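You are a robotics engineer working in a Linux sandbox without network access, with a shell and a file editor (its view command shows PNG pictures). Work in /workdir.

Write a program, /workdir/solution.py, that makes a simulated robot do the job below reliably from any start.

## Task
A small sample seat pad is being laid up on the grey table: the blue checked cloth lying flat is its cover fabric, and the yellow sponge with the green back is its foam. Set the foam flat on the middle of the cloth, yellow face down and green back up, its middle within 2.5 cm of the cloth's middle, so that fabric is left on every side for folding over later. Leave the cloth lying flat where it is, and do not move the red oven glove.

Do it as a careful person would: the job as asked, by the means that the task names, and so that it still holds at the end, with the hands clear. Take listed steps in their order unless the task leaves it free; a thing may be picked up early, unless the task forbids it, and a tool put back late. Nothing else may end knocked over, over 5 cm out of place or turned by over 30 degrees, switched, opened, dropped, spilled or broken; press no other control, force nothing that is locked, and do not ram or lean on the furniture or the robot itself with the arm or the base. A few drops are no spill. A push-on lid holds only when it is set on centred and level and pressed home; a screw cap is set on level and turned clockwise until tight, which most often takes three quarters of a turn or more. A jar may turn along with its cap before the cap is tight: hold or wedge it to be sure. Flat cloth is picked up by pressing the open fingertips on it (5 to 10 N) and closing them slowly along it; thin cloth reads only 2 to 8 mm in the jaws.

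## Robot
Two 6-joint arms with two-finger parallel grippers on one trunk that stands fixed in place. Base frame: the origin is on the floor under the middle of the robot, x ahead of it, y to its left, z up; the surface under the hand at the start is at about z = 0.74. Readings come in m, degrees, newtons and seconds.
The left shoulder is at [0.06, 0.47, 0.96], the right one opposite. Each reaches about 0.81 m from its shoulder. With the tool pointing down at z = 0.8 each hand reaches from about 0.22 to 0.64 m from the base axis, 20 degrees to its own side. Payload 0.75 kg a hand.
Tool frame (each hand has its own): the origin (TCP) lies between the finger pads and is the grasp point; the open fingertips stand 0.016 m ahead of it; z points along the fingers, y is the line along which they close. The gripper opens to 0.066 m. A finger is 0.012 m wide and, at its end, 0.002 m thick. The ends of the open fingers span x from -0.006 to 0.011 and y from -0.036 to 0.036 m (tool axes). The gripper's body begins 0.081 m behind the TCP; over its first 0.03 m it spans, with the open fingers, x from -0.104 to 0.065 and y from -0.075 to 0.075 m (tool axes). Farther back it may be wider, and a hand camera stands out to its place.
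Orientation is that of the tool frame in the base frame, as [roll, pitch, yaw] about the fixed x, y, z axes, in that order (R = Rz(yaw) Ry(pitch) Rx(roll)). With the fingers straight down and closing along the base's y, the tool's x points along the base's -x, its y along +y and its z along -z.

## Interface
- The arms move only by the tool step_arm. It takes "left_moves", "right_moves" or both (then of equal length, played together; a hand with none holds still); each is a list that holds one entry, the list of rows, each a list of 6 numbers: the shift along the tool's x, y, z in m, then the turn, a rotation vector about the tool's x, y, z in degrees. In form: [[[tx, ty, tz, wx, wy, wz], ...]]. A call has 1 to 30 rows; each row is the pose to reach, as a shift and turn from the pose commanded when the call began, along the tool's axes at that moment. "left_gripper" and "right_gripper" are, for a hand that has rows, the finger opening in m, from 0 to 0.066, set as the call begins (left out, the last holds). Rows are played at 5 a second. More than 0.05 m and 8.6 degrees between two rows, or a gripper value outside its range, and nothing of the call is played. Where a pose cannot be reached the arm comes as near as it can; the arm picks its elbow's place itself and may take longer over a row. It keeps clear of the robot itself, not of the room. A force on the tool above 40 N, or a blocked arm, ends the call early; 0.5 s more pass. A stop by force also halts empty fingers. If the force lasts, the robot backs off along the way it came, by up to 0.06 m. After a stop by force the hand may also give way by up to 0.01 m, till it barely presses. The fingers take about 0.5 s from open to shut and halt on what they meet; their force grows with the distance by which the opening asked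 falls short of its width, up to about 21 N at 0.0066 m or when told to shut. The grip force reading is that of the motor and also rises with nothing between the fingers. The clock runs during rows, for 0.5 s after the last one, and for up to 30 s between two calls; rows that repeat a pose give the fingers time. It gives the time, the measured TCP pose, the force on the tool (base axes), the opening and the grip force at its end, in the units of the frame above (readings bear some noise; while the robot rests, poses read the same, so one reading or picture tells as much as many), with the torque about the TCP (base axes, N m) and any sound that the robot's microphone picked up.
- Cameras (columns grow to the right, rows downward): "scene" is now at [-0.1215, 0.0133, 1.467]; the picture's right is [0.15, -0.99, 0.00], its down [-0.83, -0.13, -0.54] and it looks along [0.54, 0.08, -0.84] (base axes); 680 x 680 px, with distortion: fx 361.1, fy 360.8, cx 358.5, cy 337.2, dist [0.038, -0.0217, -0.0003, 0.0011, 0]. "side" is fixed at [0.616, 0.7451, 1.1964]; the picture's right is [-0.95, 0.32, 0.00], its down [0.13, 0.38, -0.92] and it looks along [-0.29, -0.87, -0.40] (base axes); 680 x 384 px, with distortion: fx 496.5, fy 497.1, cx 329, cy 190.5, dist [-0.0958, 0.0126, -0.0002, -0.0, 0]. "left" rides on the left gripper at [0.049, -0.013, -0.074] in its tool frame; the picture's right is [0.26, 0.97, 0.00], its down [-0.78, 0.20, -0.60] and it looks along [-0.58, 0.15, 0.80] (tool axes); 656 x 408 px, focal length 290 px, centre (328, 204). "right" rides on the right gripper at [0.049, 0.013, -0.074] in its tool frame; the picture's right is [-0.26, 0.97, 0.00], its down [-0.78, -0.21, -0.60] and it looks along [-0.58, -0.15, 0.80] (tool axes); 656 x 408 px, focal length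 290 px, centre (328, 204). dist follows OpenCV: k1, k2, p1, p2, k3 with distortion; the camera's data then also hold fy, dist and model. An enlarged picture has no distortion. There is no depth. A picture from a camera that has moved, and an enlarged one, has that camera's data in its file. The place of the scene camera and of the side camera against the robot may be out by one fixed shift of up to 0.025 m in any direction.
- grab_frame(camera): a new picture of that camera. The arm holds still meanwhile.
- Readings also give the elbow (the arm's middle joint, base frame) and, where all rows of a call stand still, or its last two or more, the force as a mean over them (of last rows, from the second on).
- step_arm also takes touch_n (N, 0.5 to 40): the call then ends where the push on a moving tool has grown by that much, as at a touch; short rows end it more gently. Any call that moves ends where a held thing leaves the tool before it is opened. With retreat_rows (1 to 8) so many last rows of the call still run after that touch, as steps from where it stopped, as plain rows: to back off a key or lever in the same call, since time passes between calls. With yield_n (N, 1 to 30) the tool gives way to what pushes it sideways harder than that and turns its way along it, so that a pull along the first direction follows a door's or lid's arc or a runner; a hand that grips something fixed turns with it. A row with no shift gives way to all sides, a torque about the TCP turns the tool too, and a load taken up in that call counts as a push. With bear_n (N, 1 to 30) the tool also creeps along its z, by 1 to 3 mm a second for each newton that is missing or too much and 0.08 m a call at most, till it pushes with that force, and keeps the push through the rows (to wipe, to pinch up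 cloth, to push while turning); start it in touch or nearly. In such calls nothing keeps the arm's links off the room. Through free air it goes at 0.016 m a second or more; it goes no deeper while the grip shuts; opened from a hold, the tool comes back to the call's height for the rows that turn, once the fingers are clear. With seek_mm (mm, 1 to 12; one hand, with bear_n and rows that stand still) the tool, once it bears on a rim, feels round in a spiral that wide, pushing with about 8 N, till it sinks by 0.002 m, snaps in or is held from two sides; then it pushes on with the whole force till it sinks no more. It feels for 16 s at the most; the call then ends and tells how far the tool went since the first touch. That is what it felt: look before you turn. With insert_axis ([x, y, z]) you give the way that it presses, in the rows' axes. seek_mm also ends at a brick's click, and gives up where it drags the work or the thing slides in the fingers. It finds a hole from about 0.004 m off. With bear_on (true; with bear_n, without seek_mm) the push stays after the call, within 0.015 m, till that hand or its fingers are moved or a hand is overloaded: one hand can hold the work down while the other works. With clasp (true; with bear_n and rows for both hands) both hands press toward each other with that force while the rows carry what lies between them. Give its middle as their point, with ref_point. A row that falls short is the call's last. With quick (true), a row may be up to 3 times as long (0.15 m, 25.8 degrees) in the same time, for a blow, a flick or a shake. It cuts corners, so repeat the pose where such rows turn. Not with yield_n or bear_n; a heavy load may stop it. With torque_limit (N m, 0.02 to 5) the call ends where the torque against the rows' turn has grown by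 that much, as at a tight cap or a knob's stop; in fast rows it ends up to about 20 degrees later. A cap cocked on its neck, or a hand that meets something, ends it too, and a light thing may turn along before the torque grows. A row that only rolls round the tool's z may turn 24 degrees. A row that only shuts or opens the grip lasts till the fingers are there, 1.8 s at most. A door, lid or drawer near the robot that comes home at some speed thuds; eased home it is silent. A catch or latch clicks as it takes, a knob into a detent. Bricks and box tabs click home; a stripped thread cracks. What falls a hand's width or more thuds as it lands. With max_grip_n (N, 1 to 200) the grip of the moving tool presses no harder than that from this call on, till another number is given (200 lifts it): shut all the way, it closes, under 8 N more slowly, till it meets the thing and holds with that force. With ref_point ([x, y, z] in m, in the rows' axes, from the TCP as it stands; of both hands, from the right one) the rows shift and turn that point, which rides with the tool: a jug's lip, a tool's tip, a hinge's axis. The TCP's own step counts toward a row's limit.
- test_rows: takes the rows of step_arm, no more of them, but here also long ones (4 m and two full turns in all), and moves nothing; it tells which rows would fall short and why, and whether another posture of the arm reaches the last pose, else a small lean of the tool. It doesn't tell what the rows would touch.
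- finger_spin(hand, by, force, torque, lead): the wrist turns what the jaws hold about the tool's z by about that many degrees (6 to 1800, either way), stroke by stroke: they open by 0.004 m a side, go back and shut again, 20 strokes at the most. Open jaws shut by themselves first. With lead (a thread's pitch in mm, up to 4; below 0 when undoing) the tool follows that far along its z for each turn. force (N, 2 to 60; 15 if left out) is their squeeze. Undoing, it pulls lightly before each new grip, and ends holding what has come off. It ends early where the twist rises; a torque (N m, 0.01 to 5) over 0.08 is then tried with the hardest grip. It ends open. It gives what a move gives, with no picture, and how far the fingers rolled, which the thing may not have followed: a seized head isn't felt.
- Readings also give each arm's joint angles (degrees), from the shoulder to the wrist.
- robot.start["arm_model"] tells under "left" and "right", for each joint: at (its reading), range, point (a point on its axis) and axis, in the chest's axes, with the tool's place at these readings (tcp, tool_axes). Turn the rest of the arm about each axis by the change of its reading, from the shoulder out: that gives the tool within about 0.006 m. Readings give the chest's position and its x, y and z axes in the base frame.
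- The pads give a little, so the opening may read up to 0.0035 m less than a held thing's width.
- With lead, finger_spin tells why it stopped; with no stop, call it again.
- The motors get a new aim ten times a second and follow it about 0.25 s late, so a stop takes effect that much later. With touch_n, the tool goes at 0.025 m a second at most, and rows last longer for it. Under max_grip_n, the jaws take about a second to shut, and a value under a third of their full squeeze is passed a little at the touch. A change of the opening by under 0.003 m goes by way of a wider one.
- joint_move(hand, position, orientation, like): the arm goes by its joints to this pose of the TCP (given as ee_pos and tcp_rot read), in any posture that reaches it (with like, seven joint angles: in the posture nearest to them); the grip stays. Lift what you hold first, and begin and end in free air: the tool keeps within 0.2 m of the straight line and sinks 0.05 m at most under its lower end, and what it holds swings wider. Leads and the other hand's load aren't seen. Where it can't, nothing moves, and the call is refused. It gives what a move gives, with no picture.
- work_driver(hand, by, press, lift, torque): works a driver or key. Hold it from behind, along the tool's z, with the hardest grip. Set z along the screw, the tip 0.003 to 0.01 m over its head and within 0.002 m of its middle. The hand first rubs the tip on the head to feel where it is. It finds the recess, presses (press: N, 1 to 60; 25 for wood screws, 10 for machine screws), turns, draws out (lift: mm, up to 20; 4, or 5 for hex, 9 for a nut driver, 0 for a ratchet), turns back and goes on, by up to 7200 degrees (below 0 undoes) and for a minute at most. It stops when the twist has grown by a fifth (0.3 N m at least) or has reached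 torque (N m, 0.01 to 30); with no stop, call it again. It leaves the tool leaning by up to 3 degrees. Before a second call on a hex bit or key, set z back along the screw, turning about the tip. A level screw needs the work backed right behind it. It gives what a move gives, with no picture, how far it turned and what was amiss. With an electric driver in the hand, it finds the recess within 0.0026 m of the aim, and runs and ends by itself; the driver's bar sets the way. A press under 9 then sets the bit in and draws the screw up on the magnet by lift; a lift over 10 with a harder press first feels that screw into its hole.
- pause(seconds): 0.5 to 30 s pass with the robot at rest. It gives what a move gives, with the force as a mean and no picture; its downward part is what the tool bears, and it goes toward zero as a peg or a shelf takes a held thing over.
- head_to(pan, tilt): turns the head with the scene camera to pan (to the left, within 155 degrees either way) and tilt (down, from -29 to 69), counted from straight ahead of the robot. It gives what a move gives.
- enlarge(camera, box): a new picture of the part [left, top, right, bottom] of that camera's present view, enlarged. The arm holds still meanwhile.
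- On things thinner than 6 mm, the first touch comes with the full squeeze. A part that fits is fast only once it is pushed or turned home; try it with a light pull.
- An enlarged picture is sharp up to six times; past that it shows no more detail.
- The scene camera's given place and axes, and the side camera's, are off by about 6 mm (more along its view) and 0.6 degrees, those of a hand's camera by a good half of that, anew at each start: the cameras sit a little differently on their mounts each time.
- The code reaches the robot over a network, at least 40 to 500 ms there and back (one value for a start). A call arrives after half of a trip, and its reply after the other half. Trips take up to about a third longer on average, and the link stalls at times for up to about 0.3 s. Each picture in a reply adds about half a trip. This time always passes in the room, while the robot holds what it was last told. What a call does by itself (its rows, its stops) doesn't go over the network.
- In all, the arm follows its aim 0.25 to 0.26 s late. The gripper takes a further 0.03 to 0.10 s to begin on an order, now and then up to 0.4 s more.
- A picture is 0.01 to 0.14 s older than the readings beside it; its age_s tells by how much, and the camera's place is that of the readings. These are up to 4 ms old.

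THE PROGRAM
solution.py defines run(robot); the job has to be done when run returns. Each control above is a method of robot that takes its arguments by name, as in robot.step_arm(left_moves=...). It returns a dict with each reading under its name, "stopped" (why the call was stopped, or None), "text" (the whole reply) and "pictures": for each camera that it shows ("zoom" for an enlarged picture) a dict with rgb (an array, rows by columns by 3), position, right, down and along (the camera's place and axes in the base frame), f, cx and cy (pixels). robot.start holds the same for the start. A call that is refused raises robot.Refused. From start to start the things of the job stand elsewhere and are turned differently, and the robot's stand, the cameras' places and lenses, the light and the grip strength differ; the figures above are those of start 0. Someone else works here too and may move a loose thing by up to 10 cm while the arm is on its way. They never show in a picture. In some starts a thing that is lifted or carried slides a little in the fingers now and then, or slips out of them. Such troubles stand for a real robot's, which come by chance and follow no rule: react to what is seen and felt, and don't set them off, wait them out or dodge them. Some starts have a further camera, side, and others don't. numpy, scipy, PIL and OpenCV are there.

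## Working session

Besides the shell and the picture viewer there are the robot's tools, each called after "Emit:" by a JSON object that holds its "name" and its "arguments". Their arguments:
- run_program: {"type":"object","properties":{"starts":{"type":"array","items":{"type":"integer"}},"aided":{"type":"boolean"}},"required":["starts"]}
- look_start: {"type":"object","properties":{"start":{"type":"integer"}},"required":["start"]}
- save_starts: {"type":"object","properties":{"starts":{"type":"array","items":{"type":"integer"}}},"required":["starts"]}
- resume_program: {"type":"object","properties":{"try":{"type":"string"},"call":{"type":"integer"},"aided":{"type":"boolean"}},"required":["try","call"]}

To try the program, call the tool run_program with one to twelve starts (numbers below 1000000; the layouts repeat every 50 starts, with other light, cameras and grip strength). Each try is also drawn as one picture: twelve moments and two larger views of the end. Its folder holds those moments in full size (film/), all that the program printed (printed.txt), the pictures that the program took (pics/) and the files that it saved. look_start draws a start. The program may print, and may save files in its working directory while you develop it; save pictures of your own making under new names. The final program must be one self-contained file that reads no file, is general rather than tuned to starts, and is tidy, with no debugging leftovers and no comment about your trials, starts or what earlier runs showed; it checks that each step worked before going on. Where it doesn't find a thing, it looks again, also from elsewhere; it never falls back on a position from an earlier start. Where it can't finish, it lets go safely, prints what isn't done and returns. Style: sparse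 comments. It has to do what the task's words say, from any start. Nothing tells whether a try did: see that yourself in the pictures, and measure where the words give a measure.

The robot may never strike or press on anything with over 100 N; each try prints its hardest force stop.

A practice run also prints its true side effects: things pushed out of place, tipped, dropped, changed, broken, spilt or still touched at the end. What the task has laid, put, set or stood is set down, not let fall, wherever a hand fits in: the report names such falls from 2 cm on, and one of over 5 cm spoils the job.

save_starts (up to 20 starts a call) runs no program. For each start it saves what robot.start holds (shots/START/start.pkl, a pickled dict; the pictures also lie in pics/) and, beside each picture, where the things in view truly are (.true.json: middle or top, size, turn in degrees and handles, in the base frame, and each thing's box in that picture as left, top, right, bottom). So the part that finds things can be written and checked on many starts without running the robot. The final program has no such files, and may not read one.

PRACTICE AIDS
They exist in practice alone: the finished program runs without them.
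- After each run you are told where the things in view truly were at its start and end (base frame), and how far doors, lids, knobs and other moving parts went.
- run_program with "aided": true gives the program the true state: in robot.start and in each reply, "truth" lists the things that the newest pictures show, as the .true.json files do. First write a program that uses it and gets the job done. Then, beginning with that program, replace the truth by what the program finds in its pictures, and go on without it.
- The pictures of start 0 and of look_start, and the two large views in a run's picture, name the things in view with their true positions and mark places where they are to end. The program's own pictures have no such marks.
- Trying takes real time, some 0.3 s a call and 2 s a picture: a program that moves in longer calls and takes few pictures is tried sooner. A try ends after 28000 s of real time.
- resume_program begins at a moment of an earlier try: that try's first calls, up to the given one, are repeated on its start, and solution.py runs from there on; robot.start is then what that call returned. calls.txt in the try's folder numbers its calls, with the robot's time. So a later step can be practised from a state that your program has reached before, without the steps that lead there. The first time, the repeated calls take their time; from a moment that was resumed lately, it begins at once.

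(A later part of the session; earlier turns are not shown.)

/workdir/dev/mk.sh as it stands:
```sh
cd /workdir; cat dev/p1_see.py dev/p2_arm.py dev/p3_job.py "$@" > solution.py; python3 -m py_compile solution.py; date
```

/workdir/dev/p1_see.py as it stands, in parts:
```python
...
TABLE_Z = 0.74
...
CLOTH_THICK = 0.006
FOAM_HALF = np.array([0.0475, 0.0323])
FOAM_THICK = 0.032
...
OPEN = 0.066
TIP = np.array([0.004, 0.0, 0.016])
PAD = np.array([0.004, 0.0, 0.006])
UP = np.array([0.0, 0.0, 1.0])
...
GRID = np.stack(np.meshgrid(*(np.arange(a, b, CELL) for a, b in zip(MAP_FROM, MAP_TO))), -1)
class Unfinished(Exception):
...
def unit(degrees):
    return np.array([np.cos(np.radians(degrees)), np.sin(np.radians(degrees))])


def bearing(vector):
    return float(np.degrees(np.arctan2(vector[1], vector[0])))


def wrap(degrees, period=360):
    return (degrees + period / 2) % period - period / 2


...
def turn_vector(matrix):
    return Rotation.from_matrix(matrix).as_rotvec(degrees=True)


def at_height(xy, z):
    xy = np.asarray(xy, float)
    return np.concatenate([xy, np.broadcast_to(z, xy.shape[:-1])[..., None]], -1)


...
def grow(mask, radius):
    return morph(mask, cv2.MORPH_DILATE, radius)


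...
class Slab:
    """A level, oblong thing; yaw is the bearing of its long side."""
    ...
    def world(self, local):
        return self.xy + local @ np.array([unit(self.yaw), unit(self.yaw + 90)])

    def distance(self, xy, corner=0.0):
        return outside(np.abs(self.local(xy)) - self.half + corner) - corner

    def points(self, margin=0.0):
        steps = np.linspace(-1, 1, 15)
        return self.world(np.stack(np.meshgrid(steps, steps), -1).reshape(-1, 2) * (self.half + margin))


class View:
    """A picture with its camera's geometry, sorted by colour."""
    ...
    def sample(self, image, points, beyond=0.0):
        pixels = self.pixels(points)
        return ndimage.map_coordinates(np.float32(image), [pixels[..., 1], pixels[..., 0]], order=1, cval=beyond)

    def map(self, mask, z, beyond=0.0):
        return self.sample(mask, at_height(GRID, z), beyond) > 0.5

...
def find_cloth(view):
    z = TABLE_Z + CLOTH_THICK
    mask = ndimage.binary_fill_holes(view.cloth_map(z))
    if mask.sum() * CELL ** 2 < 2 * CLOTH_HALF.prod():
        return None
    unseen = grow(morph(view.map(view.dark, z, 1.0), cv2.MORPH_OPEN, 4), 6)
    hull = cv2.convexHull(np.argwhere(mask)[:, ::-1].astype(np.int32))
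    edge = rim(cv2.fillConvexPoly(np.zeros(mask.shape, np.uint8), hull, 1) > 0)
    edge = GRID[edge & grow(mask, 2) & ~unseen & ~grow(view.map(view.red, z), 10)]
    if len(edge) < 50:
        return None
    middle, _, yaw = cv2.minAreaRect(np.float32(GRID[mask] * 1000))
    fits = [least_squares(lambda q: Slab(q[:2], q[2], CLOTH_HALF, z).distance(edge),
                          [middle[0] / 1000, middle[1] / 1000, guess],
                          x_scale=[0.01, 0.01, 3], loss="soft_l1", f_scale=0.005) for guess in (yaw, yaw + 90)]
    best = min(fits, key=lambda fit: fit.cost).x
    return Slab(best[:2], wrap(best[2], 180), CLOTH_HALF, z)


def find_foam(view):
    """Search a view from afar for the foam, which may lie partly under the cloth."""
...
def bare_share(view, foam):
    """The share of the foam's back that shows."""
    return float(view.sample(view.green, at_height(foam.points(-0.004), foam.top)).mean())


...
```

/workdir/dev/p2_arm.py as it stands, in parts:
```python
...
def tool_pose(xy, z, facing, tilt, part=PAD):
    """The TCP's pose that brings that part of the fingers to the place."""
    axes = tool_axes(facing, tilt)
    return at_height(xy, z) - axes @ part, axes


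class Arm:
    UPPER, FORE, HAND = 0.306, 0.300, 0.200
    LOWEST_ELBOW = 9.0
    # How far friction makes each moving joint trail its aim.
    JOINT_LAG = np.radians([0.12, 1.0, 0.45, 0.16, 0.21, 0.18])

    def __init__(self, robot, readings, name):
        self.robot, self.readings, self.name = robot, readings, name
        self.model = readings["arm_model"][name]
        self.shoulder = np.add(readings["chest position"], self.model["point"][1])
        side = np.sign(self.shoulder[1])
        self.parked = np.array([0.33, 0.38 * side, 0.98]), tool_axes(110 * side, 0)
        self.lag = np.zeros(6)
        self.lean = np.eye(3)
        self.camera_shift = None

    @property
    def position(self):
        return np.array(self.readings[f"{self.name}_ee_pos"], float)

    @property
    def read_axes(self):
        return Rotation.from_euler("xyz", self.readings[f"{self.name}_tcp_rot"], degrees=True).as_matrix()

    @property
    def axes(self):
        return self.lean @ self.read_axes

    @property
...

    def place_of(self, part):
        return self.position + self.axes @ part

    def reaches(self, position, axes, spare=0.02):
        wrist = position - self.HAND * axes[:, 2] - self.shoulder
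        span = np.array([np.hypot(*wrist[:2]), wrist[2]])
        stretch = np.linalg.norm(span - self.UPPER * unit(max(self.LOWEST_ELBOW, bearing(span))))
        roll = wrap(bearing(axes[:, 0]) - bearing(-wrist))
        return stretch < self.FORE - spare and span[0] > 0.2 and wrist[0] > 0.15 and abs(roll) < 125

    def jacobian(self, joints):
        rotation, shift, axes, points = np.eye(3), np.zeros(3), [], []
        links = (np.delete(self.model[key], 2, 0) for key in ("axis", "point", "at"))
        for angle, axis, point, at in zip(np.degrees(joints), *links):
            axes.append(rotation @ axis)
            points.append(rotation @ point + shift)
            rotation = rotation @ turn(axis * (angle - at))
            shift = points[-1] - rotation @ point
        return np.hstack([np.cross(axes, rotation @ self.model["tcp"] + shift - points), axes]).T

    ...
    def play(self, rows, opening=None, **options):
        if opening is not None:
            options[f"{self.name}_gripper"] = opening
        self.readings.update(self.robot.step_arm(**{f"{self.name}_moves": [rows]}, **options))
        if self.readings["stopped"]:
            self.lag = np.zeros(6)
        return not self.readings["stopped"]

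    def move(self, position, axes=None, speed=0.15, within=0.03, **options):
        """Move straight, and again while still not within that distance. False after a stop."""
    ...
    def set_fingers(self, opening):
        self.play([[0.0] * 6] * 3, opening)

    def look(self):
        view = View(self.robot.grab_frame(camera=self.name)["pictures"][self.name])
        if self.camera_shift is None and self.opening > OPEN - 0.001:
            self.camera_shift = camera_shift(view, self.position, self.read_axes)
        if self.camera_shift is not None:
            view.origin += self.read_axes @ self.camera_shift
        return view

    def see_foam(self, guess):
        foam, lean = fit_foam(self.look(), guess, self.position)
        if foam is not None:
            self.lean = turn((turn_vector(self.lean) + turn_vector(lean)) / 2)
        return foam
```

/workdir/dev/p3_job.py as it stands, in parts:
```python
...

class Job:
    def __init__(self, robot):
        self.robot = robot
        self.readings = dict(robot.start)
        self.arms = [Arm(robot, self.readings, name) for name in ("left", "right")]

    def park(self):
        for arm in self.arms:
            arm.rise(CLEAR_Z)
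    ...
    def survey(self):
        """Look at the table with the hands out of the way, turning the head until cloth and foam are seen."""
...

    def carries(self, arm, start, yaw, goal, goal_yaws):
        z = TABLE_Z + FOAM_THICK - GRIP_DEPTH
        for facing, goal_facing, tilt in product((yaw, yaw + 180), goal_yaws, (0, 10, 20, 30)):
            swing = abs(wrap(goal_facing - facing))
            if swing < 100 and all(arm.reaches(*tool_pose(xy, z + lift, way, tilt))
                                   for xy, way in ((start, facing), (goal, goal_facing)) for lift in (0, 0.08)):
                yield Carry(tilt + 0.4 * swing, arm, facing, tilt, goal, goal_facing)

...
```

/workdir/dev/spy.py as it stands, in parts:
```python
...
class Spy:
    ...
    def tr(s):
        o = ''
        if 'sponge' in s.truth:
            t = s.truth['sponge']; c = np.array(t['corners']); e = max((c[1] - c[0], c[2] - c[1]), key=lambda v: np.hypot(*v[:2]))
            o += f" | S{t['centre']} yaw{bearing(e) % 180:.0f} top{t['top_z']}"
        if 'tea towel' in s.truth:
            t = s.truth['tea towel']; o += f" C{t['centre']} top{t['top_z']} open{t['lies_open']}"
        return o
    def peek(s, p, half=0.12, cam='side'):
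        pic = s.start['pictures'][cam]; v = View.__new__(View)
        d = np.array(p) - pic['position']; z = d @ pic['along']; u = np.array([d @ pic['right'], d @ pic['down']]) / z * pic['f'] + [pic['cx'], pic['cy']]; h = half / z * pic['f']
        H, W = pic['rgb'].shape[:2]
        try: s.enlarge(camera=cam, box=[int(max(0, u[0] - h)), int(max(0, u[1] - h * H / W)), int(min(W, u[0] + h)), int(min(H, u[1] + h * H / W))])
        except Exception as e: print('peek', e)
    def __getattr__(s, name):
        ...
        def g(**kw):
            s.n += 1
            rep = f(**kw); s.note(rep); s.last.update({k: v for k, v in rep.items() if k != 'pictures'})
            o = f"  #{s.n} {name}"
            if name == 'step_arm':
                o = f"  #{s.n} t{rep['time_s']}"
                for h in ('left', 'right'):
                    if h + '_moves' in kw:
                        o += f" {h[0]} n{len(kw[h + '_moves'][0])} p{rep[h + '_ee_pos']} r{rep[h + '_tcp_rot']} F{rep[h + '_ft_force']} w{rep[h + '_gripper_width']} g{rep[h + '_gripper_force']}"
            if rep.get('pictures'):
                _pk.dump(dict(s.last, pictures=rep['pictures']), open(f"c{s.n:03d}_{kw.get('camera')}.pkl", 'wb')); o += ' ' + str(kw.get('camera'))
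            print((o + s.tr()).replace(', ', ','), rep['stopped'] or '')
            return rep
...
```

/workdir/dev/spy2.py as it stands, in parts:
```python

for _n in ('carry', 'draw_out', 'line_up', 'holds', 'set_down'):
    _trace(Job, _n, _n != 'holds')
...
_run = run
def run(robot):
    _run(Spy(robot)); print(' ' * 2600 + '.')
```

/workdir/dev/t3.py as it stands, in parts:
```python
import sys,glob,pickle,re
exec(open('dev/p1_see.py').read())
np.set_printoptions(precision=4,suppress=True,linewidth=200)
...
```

```bash
cd /workdir && cp dev/p3_job.py dev/p3_width.py && python3 - <<'EOF'
s=open('dev/p2_arm.py').read()
a=s.index("    def reaches("); b=s.index("    def jacobian")
s=s[:a]+'''    def reaches(self, position, axes, spare=0.02):
        """A quick estimate: the pose is within the arm's span and leaves the wrist well bent."""
        wrist = position - self.HAND * axes[:, 2] - self.shoulder
        span = np.array([np.hypot(*wrist[:2]), wrist[2]])
        stretch = np.linalg.norm(span - self.LINK * unit(max(self.LOWEST_ELBOW, bearing(span))))
        forearm = bearing(span) - np.degrees(np.arccos(min(np.linalg.norm(span) / 2 / self.LINK, 1)))
        bend = forearm - bearing([axes[:2, 2] @ unit(bearing(wrist)), axes[2, 2]])
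        roll = wrap(bearing(axes[:, 0]) - bearing(-wrist))
        return stretch < self.LINK - spare and span[0] > 0.2 and bend > 10 and abs(roll) < 125

    def can_follow(self, poses):
        rows = [np.r_[(position - self.position) @ self.read_axes, turn_vector(self.read_axes.T @ axes)].tolist()
                for position, axes in poses]
        return "fall short" not in self.robot.test_rows(**{f"{self.name}_moves": [rows]})["text"]

'''+s[b:]
s=s.replace("UPPER, FORE, HAND = 0.306, 0.300, 0.200","LINK, HAND = 0.302, 0.200")
s=s.replace('''        self.play([[0.0] * 6] * 3, opening)
''','''        still = [[0.0] * 6] * 3
        return self.play(still, opening) or self.play(still, opening)
''')
s=s.replace('''    def place_of(''','''    @property
    def squeeze(self):
        return self.readings[f"{self.name}_gripper_force"]

    def place_of(''')
open('dev/p2_arm.py','w').write(s)
s=open('dev/p1_see.py').read()
s=s.replace("    z = TABLE_Z + CLOTH_THICK\n    mask","    z = TABLE_Z + 0.002\n    mask")
open('dev/p1_see.py','w').write(s)
s=open('dev/p3_width.py').read()
head='''

BITE = 0.019
GRIP_DEPTH = 0.012
SQUEEZE = 0.018
LIFT = 0.038
CLEAR_Z = TABLE_Z + 0.12
CORNERS = np.array([[1, 1], [1, -1], [-1, -1], [-1, 1]])


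@dataclass
class Scene:
    view: View
    cloth: Slab
    foam: Slab
    bare: float
    glove: np.ndarray

    @property
    def off_middle(self):
        return float(np.linalg.norm(self.foam.xy - self.cloth.xy))

    @property
    def foam_on_cloth(self):
        return self.bare > 0.9 and self.cloth.distance(self.foam.points()).max() < 0

    @property
    def foam_free(self):
        gaps = self.cloth.distance(self.foam.points())
        return self.bare > 0.9 and (gaps.min() > 0 or gaps.min() < -0.02)

    def glove_gap(self, xy):
        return np.linalg.norm(self.glove[:, None] - np.reshape(xy, (-1, 2)), axis=-1).min(initial=1.0)

    def foam_at(self, xy, yaw):
        return Slab(xy, yaw, FOAM_HALF, TABLE_Z + FOAM_THICK + CLOTH_THICK * (self.cloth.distance(xy) < 0))


@dataclass
class Grip:
    """A hold across one corner of the foam, which is as wide as the open jaws."""
    arm: Arm
    corner: np.ndarray
    tilt: float

    def pose(self, foam, back=0.0, up=0.0):
        facing = foam.yaw + bearing(self.corner)
        xy = foam.world(self.corner * foam.half) + (back - BITE) * unit(facing)
        return tool_pose(xy, foam.top - GRIP_DEPTH + up, facing, self.tilt)

    def fingertips(self, foam, back=0.0):
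        position, axes = self.pose(foam, back)
        return np.array([position + axes @ (TIP + [0, y, 0]) for y in (-OPEN / 2, OPEN / 2)])[:, :2]

    def suits(self, foam, scene, back=0.0, spare=0.02):
        return (all(self.arm.reaches(*self.pose(foam, *station), spare) for station in ((0, 0), (back, 0), (back, 0.08)))
                and scene.glove_gap([self.fingertips(foam), self.fingertips(foam, back)]) > 0.02)


@dataclass
class Carry:
    cost: float
    grip: Grip
    goal: Slab


'''
a=s.index("class Job:"); b=s.index("    def carries(")
body=s[a:b]+'''    def grips(self, arms, tilts):
        return [Grip(*choice) for choice in product(arms, CORNERS, tilts)]

    def carries(self, scene, arms, foam, xy, spare=0.02):
        goals = [scene.foam_at(xy, scene.cloth.yaw + quarter) for quarter in range(0, 360, 90)]
        return [Carry(grip.tilt + 0.4 * abs(wrap(goal.yaw - foam.yaw)) + 100 * np.linalg.norm(grip.pose(goal)[0] - grip.arm.shoulder), grip, goal)
                for grip in self.grips(arms, (0, 15, 30)) if grip.suits(foam, scene, spare=spare)
                for goal in goals if abs(wrap(goal.yaw - foam.yaw)) < 100 and grip.suits(goal, scene)]

    def best(self, plans, foam):
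        for plan in sorted(plans, key=lambda plan: plan.cost)[:8]:
            stations = ((foam, 0.1), (foam, 0), (foam, LIFT), (plan.goal, LIFT), (plan.goal, 0))
            if plan.grip.arm.can_follow([plan.grip.pose(place, up=up) for place, up in stations]):
                return plan
        return None

    def plan_carry(self, scene):
        """Straight to the cloth's middle if one hand can, else to a free spot from which the other hand can."""
        cloth, foam = scene.cloth, scene.foam
        plan = self.best(self.carries(scene, self.arms, foam, cloth.xy), foam)
        on_table = cv2.convexHull(np.float32(np.vstack([cloth.points(), foam.points()])))
        spots = sorted(GRID[::10, ::10].reshape(-1, 2), key=lambda spot: np.linalg.norm(spot - BOTH_HANDS))
        for spot, (giver, taker) in product(spots, permutations(self.arms)):
            if plan:
                return plan
            if cv2.pointPolygonTest(on_table, spot, True) > 0.03 and abs(cloth.distance(spot)) > 0.075:
                plan = self.best([plan for plan in self.carries(scene, [giver], foam, spot)
                                  if scene.glove_gap(plan.goal.points()) > 0.03
                                  and self.carries(scene, [taker], plan.goal, cloth.xy, spare=0.04)], foam)
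        raise Unfinished("no hand can bring the foam to the cloth's middle")

    def plan_draw(self, scene):
        """Slide the foam out the shortest way, by the corner that is least covered."""
        cloth, foam = scene.cloth, scene.foam
        plans = []
        for way in cloth.yaw + np.arange(0, 360, 45):
            pull = next(d for d in np.arange(0.03, 0.6, 0.005) if cloth.distance(foam.points() + d * unit(way)).min() > 0.03)
            goal = replace(foam, xy=foam.xy + pull * unit(way))
            if scene.glove_gap(np.linspace(foam.xy, goal.xy, 10)[3:]) < 0.05:
                continue
            for grip in self.grips(self.arms, (0, 15, 30, 40)):
                under = max(0.005 - cloth.distance(grip.fingertips(foam)).min() - 0.0005 * grip.tilt, 0)
                if grip.suits(foam, scene, back=0.04) and grip.suits(goal, scene):
                    plans.append(Carry(1000 * under + 100 * pull + 0.1 * grip.tilt, grip, goal))
        return self.best(plans, foam)

    def pick(self, grip, foam, stations):
        """Close in by the hand camera through stations (back, up) and grip.

        Returns the foam as that arm saw it, or None if it has moved off or was missed.
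        """
        arm = grip.arm
        for index, station in enumerate(stations):
            if not arm.move(*grip.pose(foam, *station), speed=0.08 if index else 0.2):
                return None
            seen = arm.see_foam(foam)
            if seen is None or np.linalg.norm(seen.xy - foam.xy) > (0.015 if index else 0.05):
                return None
            foam = seen
        if not arm.move(*grip.pose(foam), speed=0.05, within=0.005):
            return None
        arm.set_fingers(SQUEEZE)
        if self.holds(arm):
            return foam
        arm.set_fingers(OPEN)
        return None

    def holds(self, arm):
        view = arm.look()
        between = np.array([arm.place_of(PAD + [0, y, 0]) for y in np.linspace(-0.005, 0.005, 5)])
        return arm.squeeze > 1.2 and view.sample(grow(view.green | view.yellow, 8), between).mean() > 0.5

    def bring(self, arm, position, axes, speed):
        """Move with the foam in the fingers. Soft foam can set off a false stop, so look before giving up."""
        for _ in range(3):
            arrived = arm.move(position, axes, speed=speed, within=0.008)
            if not self.holds(arm):
                return False
            if arrived:
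                return True
        return False

    def carry(self, scene):
        plan = self.plan_carry(scene)
        grip, arm = plan.grip, plan.grip.arm
        foam = self.pick(grip, scene.foam, [(0.0007 * grip.tilt, 0.1), (0.004, 0.04)])
        if foam is None:
            return
        goal = plan.goal.moved_like(scene.foam, foam)
        high = min(foam.top, goal.top) + LIFT + 0.01 * (scene.glove_gap(np.linspace(scene.foam.xy, plan.goal.xy, 20)) < 0.06)
        if (self.bring(arm, *grip.pose(foam, up=high - foam.top), 0.06)
                and self.bring(arm, *grip.pose(goal, up=high - goal.top), 0.1)):
            self.bring(arm, *grip.pose(goal), 0.04)
        self.let_go(arm, grip.pose(goal)[0][2])

    def let_go(self, arm, z):
        for _ in range(2):
            if arm.position[2] > z + 0.004 and arm.squeeze > 1.2:
                arm.move(at_height(arm.position[:2], z), speed=0.04)
        arm.set_fingers(OPEN)
        arm.move(arm.position + 0.01 * arm.axes[:, 0] + 0.05 * UP, speed=0.08)

    def draw_out(self, scene):
        plan = self.plan_draw(scene)
        if plan is None:
            raise Unfinished("the foam is under the cloth and out of reach")
        grip, arm = plan.grip, plan.grip.arm
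        foam = self.pick(grip, scene.foam, [(0.05, 0.09), (0.04, 0.03), (0.03, 0.002)])
        if foam is None:
            arm.move(arm.position + at_height(0.04 * unit(bearing(arm.axes[:, 0])), 0.01), speed=0.08)
            return
        self.bring(arm, *grip.pose(plan.goal.moved_like(scene.foam, foam), up=0.002), 0.04)
        self.let_go(arm, grip.pose(foam)[0][2])

    def work(self):
        for _ in range(8):
            scene = self.survey()
            if scene.foam is None:
                raise Unfinished("the foam was not found")
            if scene.foam_on_cloth and scene.off_middle < 0.014:
                return
            if scene.foam_free:
                self.carry(scene)
            else:
                self.draw_out(scene)
        raise Unfinished("the foam is not on the cloth's middle")


'''+s[s.index("def run(robot)"):]
open('dev/p3_job.py','w').write(head.replace("CORNERS =","BOTH_HANDS = np.array([0.36, 0.0])\nCORNERS =")+body)
s=open('dev/p1_see.py').read()
s=s.replace('''    def points(self, margin''','''    def moved_like(self, before, after):
        return Slab(self.xy + after.xy - before.xy, self.yaw + after.yaw - before.yaw, self.half, self.top + after.top - before.top)

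    def points(self, margin''')
open('dev/p1_see.py','w').write(s)
s=open('dev/spy2.py').read()
s=s.replace("('carry', 'draw_out', 'line_up', 'holds', 'set_down')","('carry', 'draw_out', 'pick', 'holds', 'let_go')")
a=s.index("_pc = "); b=s.index("_sf = ")
s=s[:a]+'''def _plan(name):
    f = getattr(Job, name)
    def g(s, *a, **k):
        t = _time.process_time(); p = f(s, *a, **k)
        print('PLAN', name, p and (p.grip.arm.name, round(bearing(p.grip.pose(a[0].foam)[1][:, 0])), p.grip.tilt, p.goal.xy, round(wrap(p.goal.yaw - a[0].foam.yaw)), round(p.cost)), f'cpu {_time.process_time() - t:.1f}'); return p
    setattr(Job, name, g)
_plan('plan_carry'); _plan('plan_draw')
_sv = Job.survey
def _sv2(s, *a, **k):
    c = _sv(s, *a, **k); t = getattr(s.robot, 'truth', {})
    print('SURVEY', 'cloth', c.cloth.xy, round(c.cloth.yaw, 1), 'rel', c.foam and ((c.foam.xy - c.cloth.xy) * 1000).round(1), 'bare', round(c.bare, 2), 'true', 'sponge' in t and (np.subtract(t['sponge']['centre'], t['tea towel']['centre']) * 1000).round(), s.robot.tr()); return c
Job.survey = _sv2
'''+s[b:]
open('dev/spy2.py','w').write(s)
s=open('dev/spy.py').read()
s=s.replace("pic = s.start['pictures'][cam]; v = View.__new__(View)","pic = s.start['pictures'].get(cam)\n        if pic is None: return")
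s=s.replace("            if rep.get('pictures'):","            if name == 'test_rows': o += ' ' + rep['text'][:150]\n            if rep.get('pictures'):")
open('dev/spy.py','w').write(s)
EOF
cat > dev/t2.py <<'EOF'
import pickle,sys,time
for f in ('p1_see','p2_arm','p3_job'): exec(open(f'dev/{f}.py').read())
np.set_printoptions(precision=3,suppress=True)
class R:
    def test_rows(s,**k): return {'text':'ok'}
for n in map(int,sys.argv[1:]) if sys.argv[1:] else range(50):
    r=R(); r.start=pickle.load(open(f'shots/{n}/start.pkl','rb')); j=Job(r)
    v=View(r.start['pictures']['scene']); c,f=find_cloth(v),find_foam(v)
    if f is None or c is None: print(n,'none'); continue
    sc=Scene(v,c,f,bare_share(v,f),GRID[v.map(v.red,TABLE_Z+.02)][::5]); t=time.process_time()
    try: p=j.plan_carry(sc) if sc.foam_free else j.plan_draw(sc)
    except Unfinished as e: p=None
    print(n,'free' if sc.foam_free else 'DRAW',f.xy,c.xy,p and (p.grip.arm.name,round(bearing(p.grip.pose(f)[1][:,0])),p.grip.tilt,'direct' if p.goal.xy is c.xy else p.goal.xy,round(wrap(p.goal.yaw-f.yaw)),round(p.cost)),'glove %.3f'%sc.glove_gap(np.linspace(f.xy,p.goal.xy,20)) if p else '','%.1f'%(time.process_time()-t))
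EOF
python3 dev/t2.py
```

```text
0 free [0.293 0.021] [ 0.364 -0.155] ('right', -136, 0, 'direct', 1, 45) glove 0.175 0.0
1 free [0.382 0.233] [ 0.341 -0.1  ] ('left', 136, 15, 'direct', -1, 78) glove 0.071 0.0
2 DRAW [0.282 0.007] [ 0.409 -0.04 ] ('left', 135, 15, array([0.182, 0.008]), 0, 22) glove 0.237 0.1
3 free [0.343 0.308] [ 0.373 -0.047] ('left', 136, 0, 'direct', -1, 60) glove 0.090 0.0
4 free [0.372 0.198] [ 0.405 -0.041] ('left', 135, 15, 'direct', 0, 76) glove 0.166 0.0
5 free [0.293 0.101] [ 0.461 -0.098] ('right', -137, 15, 'direct', 2, 70) glove 0.085 0.0
6 DRAW [0.304 0.025] [ 0.346 -0.076] ('left', 44, 30, array([0.304, 0.12 ]), 0, 12) glove 0.144 0.1
7 DRAW [ 0.305 -0.009] [ 0.419 -0.104] ('left', 45, 40, array([0.305, 0.091]), 0, 14) glove 0.202 0.1
8 DRAW [0.406 0.054] [ 0.4   -0.076] ('left', 131, 0, array([0.407, 0.119]), 0, 6) glove 0.093 0.1
9 free [0.307 0.166] [ 0.406 -0.138] ('right', -135, 30, 'direct', -90, 117) glove 0.233 0.0
10 DRAW [ 0.386 -0.029] [ 0.353 -0.111] ('left', 132, 15, array([0.386, 0.086]), 0, 34) glove 0.068 0.1
11 free [0.293 0.155] [ 0.355 -0.093] ('left', 135, 15, 'direct', 0, 78) glove 0.134 0.0
12 free [0.298 0.179] [ 0.415 -0.106] ('right', -136, 30, 'direct', -89, 119) glove 0.188 0.0
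13 free [0.31  0.135] [ 0.365 -0.06 ] ('left', 134, 0, 'direct', 1, 61) glove 0.213 0.0
14 DRAW [0.318 0.129] [0.477 0.005] ('left', 135, 0, array([0.248, 0.131]), 0, 7) glove 0.250 0.1
15 free [0.311 0.215] [ 0.377 -0.109] ('left', 135, 15, 'direct', 0, 80) glove 0.249 0.0
16 DRAW [0.346 0.153] [ 0.457 -0.   ] ('left', 135, 0, array([0.346, 0.198]), 0, 4) glove 0.213 0.1
17 free [0.311 0.271] [ 0.404 -0.101] ('left', 46, 30, 'direct', 89, 132) glove 0.105 0.0
18 none
19 free [0.377 0.134] [ 0.56  -0.206] ('right', -134, 30, 'direct', 1, 87) glove 0.110 0.0
20 free [0.333 0.176] [ 0.349 -0.093] ('left', 140, 15, 'direct', -4, 79) glove 0.135 0.0
21 free [0.358 0.132] [ 0.406 -0.054] ('left', 135, 15, 'direct', 0, 77) glove 0.105 0.0
22 free [0.29  0.133] [ 0.453 -0.188] ('right', -134, 15, 'direct', -1, 64) glove 0.058 0.0
23 free [0.341 0.043] [ 0.53  -0.147] ('right', -136, 0, 'direct', 2, 58) glove 0.114 0.0
24 free [0.295 0.11 ] [ 0.458 -0.089] ('right', -136, 15, 'direct', 1, 71) glove 0.155 0.0
25 none
26 free [0.299 0.058] [ 0.384 -0.155] ('right', -134, 0, 'direct', -1, 46) glove 0.133 0.0
27 free [0.374 0.075] [ 0.565 -0.09 ] ('right', -135, 15, 'direct', 0, 78) glove 0.129 0.0
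28 DRAW [0.438 0.013] [ 0.422 -0.077] ('left', 135, 15, array([0.44 , 0.118]), 0, 26) glove 0.077 0.1
29 free [0.395 0.238] [ 0.373 -0.16 ] ('left', 136, 0, array([0.35, 0.04]), 0, 52) glove 0.187 0.2
30 free [0.323 0.265] [ 0.364 -0.093] ('left', 132, 15, 'direct', 3, 79) glove 0.210 0.0
31 free [0.337 0.055] [ 0.512 -0.136] ('right', -136, 0, 'direct', 1, 57) glove 0.090 0.0
32 none
33 free [0.283 0.091] [ 0.414 -0.117] ('right', -135, 0, 'direct', 0, 50) glove 0.142 0.0
34 free [0.391 0.148] [ 0.361 -0.102] ('left', 134, 15, 'direct', 1, 79) glove 0.076 0.0
35 free [0.288 0.178] [0.463 0.007] ('left', 134, 15, 'direct', 1, 76) glove 0.152 0.0
36 free [0.453 0.112] [ 0.427 -0.132] ('right', -131, 30, 'direct', 87, 119) glove 0.074 0.0
37 free [0.333 0.155] [ 0.426 -0.143] ('right', -135, 30, 'direct', -90, 117) glove 0.117 0.0
38 free [0.278 0.182] [ 0.4   -0.149] ('right', -135, 30, 'direct', -89, 115) glove 0.035 0.0
39 free [0.426 0.06 ] [ 0.433 -0.156] ('right', -134, 15, 'direct', -1, 64) glove 0.180 0.0
40 free [0.364 0.209] [ 0.378 -0.097] ('left', 133, 15, 'direct', 2, 80) glove 0.110 0.0
41 free [0.353 0.131] [ 0.459 -0.19 ] ('right', -135, 30, 'direct', -90, 117) glove 0.188 0.0
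42 free [0.427 0.051] [ 0.375 -0.137] ('right', -135, 15, 'direct', 0, 61) glove 0.047 0.0
43 free [0.335 0.17 ] [ 0.486 -0.195] ('right', -135, 30, 'direct', -89, 118) glove 0.144 0.0
44 free [0.322 0.044] [ 0.507 -0.136] ('right', -136, 0, 'direct', 2, 57) glove 0.144 0.0
45 free [0.456 0.095] [ 0.358 -0.128] ('left', 135, 30, 'direct', 0, 96) glove 0.073 0.0
46 DRAW [ 0.387 -0.021] [ 0.421 -0.096] ('left', 133, 15, array([0.388, 0.099]), 0, 42) glove 0.125 0.1
47 free [0.309 0.084] [ 0.424 -0.097] ('right', -135, 0, 'direct', 0, 52) glove 0.151 0.0
48 free [0.394 0.135] [ 0.354 -0.081] ('left', 135, 15, 'direct', 0, 77) glove 0.112 0.0
49 DRAW [ 0.315 -0.002] [ 0.399 -0.132] ('left', 133, 0, array([0.314, 0.063]), 0, 6) glove 0.154 0.1
```

```bash
cd /workdir && python3 - <<'EOF'
s=open('dev/p3_job.py').read()
s=s.replace("if scene.glove_gap(np.linspace(foam.xy, goal.xy, 10)[3:]) < 0.05:","if unit(way)[0] < -0.2 or scene.glove_gap(np.linspace(foam.xy, goal.xy, 10)[3:]) < 0.05:")
open('dev/p3_job.py','w').write(s)
s=open('dev/spy2.py').read()
s=s.replace("print(' ' * 2600 + '.')","print(' ' * 2500 + '.')")
open('dev/spy2.py','w').write(s)
EOF
cat > dev/log.sh <<'EOF'
grep -v '^ *\.\?$' $1/printed.txt | sed 's/ open0.2[0-9]//; s/; the commanded pose is now the measured one//; s/ F\[[^]]*\]//g; s/stopped in row//' | cut -c1-220 | grep -v 'grab_frame\|enlarge\|^LAG\|find_cloth\|bare_share\|rv\[0. 0. 0.\]'
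EOF
cat > dev/sum.sh <<'EOF'
for d in "$@"; do echo "== $d"; grep 'SURVEY\|PLAN\|one:\|Error\|holds False\|pick None' $d/printed.txt | sed 's/, /,/g; s/array//' | cut -c1-200; done; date
EOF
sh dev/mk.sh dev/spy.py dev/spy2.py
```

```text
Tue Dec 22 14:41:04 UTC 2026
```

Emit:
{"name": "run_program", "arguments": {"starts": [9,15,22,29,17,42,8,14,46,7], "aided": true}}

```text
start 9: the program ran to its end; ended at 36 s after 25 calls; force stops 0; side effects: none; picture: runs/013_start9/film.png
truly, at the start (base frame, m): sponge middle [0.32, 0.162, 0.756]; staff table top [0.48, -0.225, 0.74], turned 90.0 degrees; tea towel middle [0.42, -0.152, 0.743], its own corners [[0.587, -0.266, 0.741], [0.585, -0.261, 0.743], [0.578, -0.262, 0.744], [0.574, -0.262, 0.746]], 26% lying open; oven glove middle [0.674, 0.129, 0.754], turned 90.0 degrees
truly, at the end (base frame, m): sponge middle [0.426, -0.143, 0.76]; staff table top [0.48, -0.225, 0.74], turned 90.0 degrees; tea towel middle [0.42, -0.152, 0.743], its own corners [[0.587, -0.266, 0.741], [0.585, -0.261, 0.743], [0.578, -0.262, 0.744], [0.574, -0.262, 0.746]], 26% lying open
                                                                                                                                                                                                                                                                                                                                                                                                                                                                                                                                                                                                                                                                                                                                                                                                                                                                                                                                                                                                                                                                                                                                                                                                                                                                  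                                                                                                                                                                                                                                                                                                                                                                                                                                                                                                                                                                                                                                                                                                                                                                                                                                                                                                                                                                                                                                                                                                                                                                                                                                                                                                                                .

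start 15: the program ran to its end; ended at 41 s after 28 calls; force stops 0; side effects: none; picture: runs/013_start15/film.png
truly, at the start (base frame, m): sponge middle [0.305, 0.228, 0.756]; staff table top [0.43, -0.175, 0.74], turned 90.0 degrees; tea towel middle [0.37, -0.102, 0.743], its own corners [[0.537, -0.216, 0.741], [0.535, -0.211, 0.743], [0.529, -0.212, 0.744], [0.524, -0.212, 0.746]], 26% lying open; oven glove middle [0.66, 0.179, 0.754], turned 91.0 degrees
truly, at the end (base frame, m): sponge middle [0.365, -0.094, 0.76]; staff table top [0.43, -0.175, 0.74], turned 90.0 degrees; tea towel middle [0.37, -0.102, 0.743], its own corners [[0.537, -0.216, 0.741], [0.535, -0.211, 0.743], [0.529, -0.212, 0.744], [0.524, -0.212, 0.746]], 26% lying open
                                                                                                                                                                                                                                                                                                                                                                                                                                                                                                                                                                                                                                                                                                                                                                                                                                                                                                                                                                                                                                                                                                                                                                                                                                                                                                                                                                                                                                                                                                                                                                                                                                                               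                                                                                                                                                                                                                                                                                                                                                                                                                                                                                                                                                                                                                                                                                                                                                                                                                                                                                                                                   .

start 22: the program ran to its end; ended at 32 s after 27 calls; force stops 0; side effects: none; picture: runs/013_start22/film.png
truly, at the start (base frame, m): sponge middle [0.308, 0.126, 0.756]; staff table top [0.53, -0.275, 0.74], turned 90.0 degrees; tea towel middle [0.47, -0.202, 0.743], its own corners [[0.637, -0.316, 0.741], [0.635, -0.311, 0.743], [0.628, -0.312, 0.744], [0.624, -0.312, 0.746]], 26% lying open; oven glove middle [0.509, 0.079, 0.754], turned 90.0 degrees
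truly, at the end (base frame, m): sponge middle [0.475, -0.191, 0.76]; staff table top [0.53, -0.275, 0.74], turned 90.0 degrees; tea towel middle [0.47, -0.202, 0.743], its own corners [[0.637, -0.316, 0.741], [0.635, -0.311, 0.743], [0.628, -0.312, 0.744], [0.624, -0.312, 0.746]], 26% lying open; oven glove middle [0.509, 0.079, 0.754], turned 90.0 degrees
                                                                                                                                                                                                                                                                                                                                                                                                                                                                                                                                                                                                                                                                                                                                                                                                                                                                                                                                                                                                                                                                                                                                                                                                                                                                                                                                                                                                                                                                                                                                                                                                                                                                                                                                                                                                                                                                                                                                                                                                                                                                                                                      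                                                                                                                                                                                                                                                                                                                                                                                                                                                                            .

start 29: the program ran to its end; ended at 59 s after 52 calls; force stops 0; side effects: none; picture: runs/013_start29/film.png
truly, at the start (base frame, m): sponge middle [0.395, 0.254, 0.756]; staff table top [0.43, -0.225, 0.74], turned 90.0 degrees; tea towel middle [0.37, -0.152, 0.743], its own corners [[0.537, -0.266, 0.741], [0.535, -0.261, 0.743], [0.529, -0.262, 0.744], [0.524, -0.262, 0.746]], 26% lying open
truly, at the end (base frame, m): sponge middle [0.376, -0.144, 0.76]; staff table top [0.43, -0.225, 0.74], turned 90.0 degrees; tea towel middle [0.37, -0.152, 0.743], its own corners [[0.537, -0.266, 0.741], [0.535, -0.261, 0.743], [0.529, -0.262, 0.744], [0.524, -0.262, 0.746]], 26% lying open
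                                                                                                                                                                                                                                                                                                                                                                                                                                                                                                                                                                                                                                                                                                                                                                                                                                                                                                                                                                                                                                                                                                                                                                                                                                                                                                                                                                                                                                                                                                                                                                                                                                                                                                                                                                                                                                                                                                                                                                                                                                                                                                                                                                                                                                                                                                                                                                                                                                                                                                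                                                                                                  .

start 17: the program ran to its end; ended at 39 s after 27 calls; force stops 0; side effects: none; picture: runs/013_start17/film.png
truly, at the start (base frame, m): sponge middle [0.33, 0.278, 0.756]; staff table top [0.48, -0.175, 0.74], turned 90.0 degrees; tea towel middle [0.42, -0.102, 0.743], its own corners [[0.587, -0.216, 0.741], [0.585, -0.211, 0.743], [0.578, -0.212, 0.744], [0.574, -0.212, 0.746]], 26% lying open; oven glove middle [0.552, 0.179, 0.754], turned 90.0 degrees
truly, at the end (base frame, m): sponge middle [0.435, -0.098, 0.76]; staff table top [0.48, -0.175, 0.74], turned 90.0 degrees; tea towel middle [0.42, -0.102, 0.743], its own corners [[0.587, -0.216, 0.741], [0.585, -0.211, 0.743], [0.578, -0.212, 0.744], [0.574, -0.212, 0.746]], 26% lying open; oven glove middle [0.552, 0.179, 0.754], turned 90.0 degrees
                                                                                                                                                                                                                                                                                                                                                                                                                                                                                                                                                                                                                                                                                                                                                                                                                                                                                                                                                                                                                                                                                                                                                                                                                                                                                                                                                                                                                                                                                            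                                                                                                                                                                                                                                                                                                                                                                                                                                                                                                                                                                                                                                                                                                                                                                                                                                                                                                                                                                                                                                                                                                      .

start 42: the program ran to its end; ended at 29 s after 26 calls; force stops 0; side effects: none; picture: runs/013_start42/film.png
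truly, at the start (base frame, m): sponge middle [0.429, 0.043, 0.756]; staff table top [0.43, -0.225, 0.74], turned 90.0 degrees; tea towel middle [0.371, -0.151, 0.743], its own corners [[0.539, -0.263, 0.741], [0.537, -0.258, 0.743], [0.53, -0.26, 0.744], [0.526, -0.26, 0.746]], 26% lying open; oven glove middle [0.568, 0.032, 0.754], turned 90.0 degrees
truly, at the end (base frame, m): sponge middle [0.374, -0.151, 0.76]; staff table top [0.43, -0.225, 0.74], turned 90.0 degrees; tea towel middle [0.371, -0.151, 0.743], its own corners [[0.539, -0.263, 0.741], [0.537, -0.258, 0.743], [0.531, -0.26, 0.744], [0.526, -0.26, 0.746]], 26% lying open
                                                                                                                                                                                                                                                                                                                                                                                                                                                                                                                                                                                                                                                                                                                                                                                                                                                                                                                                                                                                                                                                                                                                                                                                                                                                                                                                                                                                                                                                                                                                                                                                                                                                                                                                                                                                           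                                                                                                                                                                                                                                                                                                                                                                                                                                                                                                                                                                                                                                                                                                                                                                                       .

start 8: the program ran to its end; ended at 174 s after 160 calls; force stops 0; side effects: sponge tipped; sponge on the floor; tea towel on the floor; sponge was dropped, not set down; picture: runs/013_start8/film.png
truly, at the start (base frame, m): sponge middle [0.435, 0.046, 0.761]; staff table top [0.48, -0.175, 0.74], turned 90.0 degrees; tea towel middle [0.42, -0.094, 0.747], its own corners [[0.585, -0.211, 0.741], [0.583, -0.206, 0.743], [0.581, -0.2, 0.744], [0.574, -0.198, 0.746]], 25% lying open; oven glove middle [0.618, 0.135, 0.754], turned 90.0 degrees
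truly, at the end (base frame, m): sponge middle [0.588, 0.328, 0.035]; staff table top [0.48, -0.175, 0.74], turned 90.0 degrees; oven glove middle [0.618, 0.135, 0.754], turned 90.0 degrees
                                                                                                                                                                                                                                                                                                                                                                                                                                                                                                                                                                                                                                                                                                                                                                                                                                                                                                                                                                                                                                                                                                                                                                                                                                                                                                                                                                                                                                                                                                                                                                                                                                                                                                                                                                                                                                                                                                                                                                                                                                                                                                                                                                                                                                                                                                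                                                                                                                                                                                                                                                                                                  .

start 14: the program ran to its end; ended at 174 s after 156 calls; force stops 0; side effects: none; picture: runs/013_start14/film.png
truly, at the start (base frame, m): sponge middle [0.314, 0.132, 0.76]; staff table top [0.53, -0.075, 0.74], turned 90.0 degrees; tea towel middle [0.466, 0.002, 0.748], its own corners [[0.633, -0.106, 0.741], [0.631, -0.102, 0.746], [0.625, -0.105, 0.751], [0.62, -0.105, 0.752]], 26% lying open
truly, at the end (base frame, m): sponge middle [0.554, 0.495, 0.708]; staff table top [0.53, -0.075, 0.74], turned 90.0 degrees; tea towel middle [0.48, 0.312, 0.742], its own corners [[0.427, 0.117, 0.741], [0.431, 0.12, 0.743], [0.427, 0.126, 0.744], [0.426, 0.131, 0.746]], 26% lying open; oven glove middle [0.668, 0.088, 0.754], turned 90.0 degrees
                                                                                                                                                                                                                                                                                                                                                                                                                                                                                                                                                                                                                                                                                                                                                                                                                                                                                                                                                                                                                                                                                                                                                                                                                                                                                                                                                               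                                                                                                                                                                                                                                                                                                                                                                                                                                                                                                                                                                                                                                                                                                                                                                                                                                                                                                                                                                                                                                                                                                                                                                                                                                   .

start 46: the program ran to its end; ended at 170 s after 140 calls; force stops 0; side effects: tea towel was pushed out of place; picture: runs/013_start46/film.png
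truly, at the start (base frame, m): sponge middle [0.395, -0.017, 0.756]; staff table top [0.48, -0.175, 0.74], turned 90.0 degrees; tea towel middle [0.419, -0.099, 0.751], its own corners [[0.585, -0.206, 0.741], [0.583, -0.201, 0.743], [0.577, -0.203, 0.744], [0.572, -0.203, 0.746]], 24% lying open; oven glove middle [0.618, 0.007, 0.754], turned 90.0 degrees
truly, at the end (base frame, m): sponge middle [0.481, -0.261, 0.756]; staff table top [0.48, -0.175, 0.74], turned 90.0 degrees; tea towel middle [0.54, -0.258, 0.749], its own corners [[0.694, -0.136, 0.741], [0.689, -0.136, 0.743], [0.683, -0.141, 0.744], [0.678, -0.145, 0.746]], 24% lying open; oven glove middle [0.618, 0.007, 0.754], turned 90.0 degrees
                                                                                                                                                                                                                                                                                                                                                                                                                                                                                                                                                                                                                                                                                                                                                                                                                                                                                                                                                                                                                                                                                                                                                                                                                                                                                                                                                                                                                                                                                                                                                                                                                                                                                                                                       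                                                                                                                                                                                                                                                                                                                                                                                                                                                                                                                                                                                                                                                                                                                                                                                                                                                           .

start 7: the program ran to its end; ended at 72 s after 48 calls; force stops 0; side effects: none; picture: runs/013_start7/film.png
truly, at the start (base frame, m): sponge middle [0.313, 0.003, 0.756]; staff table top [0.48, -0.175, 0.74], turned 90.0 degrees; tea towel middle [0.418, -0.1, 0.748], its own corners [[0.584, -0.212, 0.741], [0.583, -0.208, 0.743], [0.577, -0.21, 0.744], [0.572, -0.209, 0.746]], 25% lying open; oven glove middle [0.618, 0.097, 0.754], turned 90.0 degrees
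truly, at the end (base frame, m): sponge middle [0.43, -0.088, 0.76]; staff table top [0.48, -0.175, 0.74], turned 90.0 degrees; tea towel middle [0.419, -0.098, 0.743], its own corners [[0.584, -0.212, 0.741], [0.583, -0.209, 0.743], [0.576, -0.21, 0.744], [0.572, -0.209, 0.746]], 26% lying open
                                                                                                                                                                                                                                                                                                                                                                                                                                                                                                                                                                                                                                                                                                                                                                                                                                                                                                                                                                                                                                                                                                                                                                                                                                                                                                                                                                                                                                                                                                                                                                                                                                                                                                                                                                                                                                                                                                                                                                                                                                                                                                                                                                                     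                                                                                                                                                                                                                                                                                                                                                                                                             .
```

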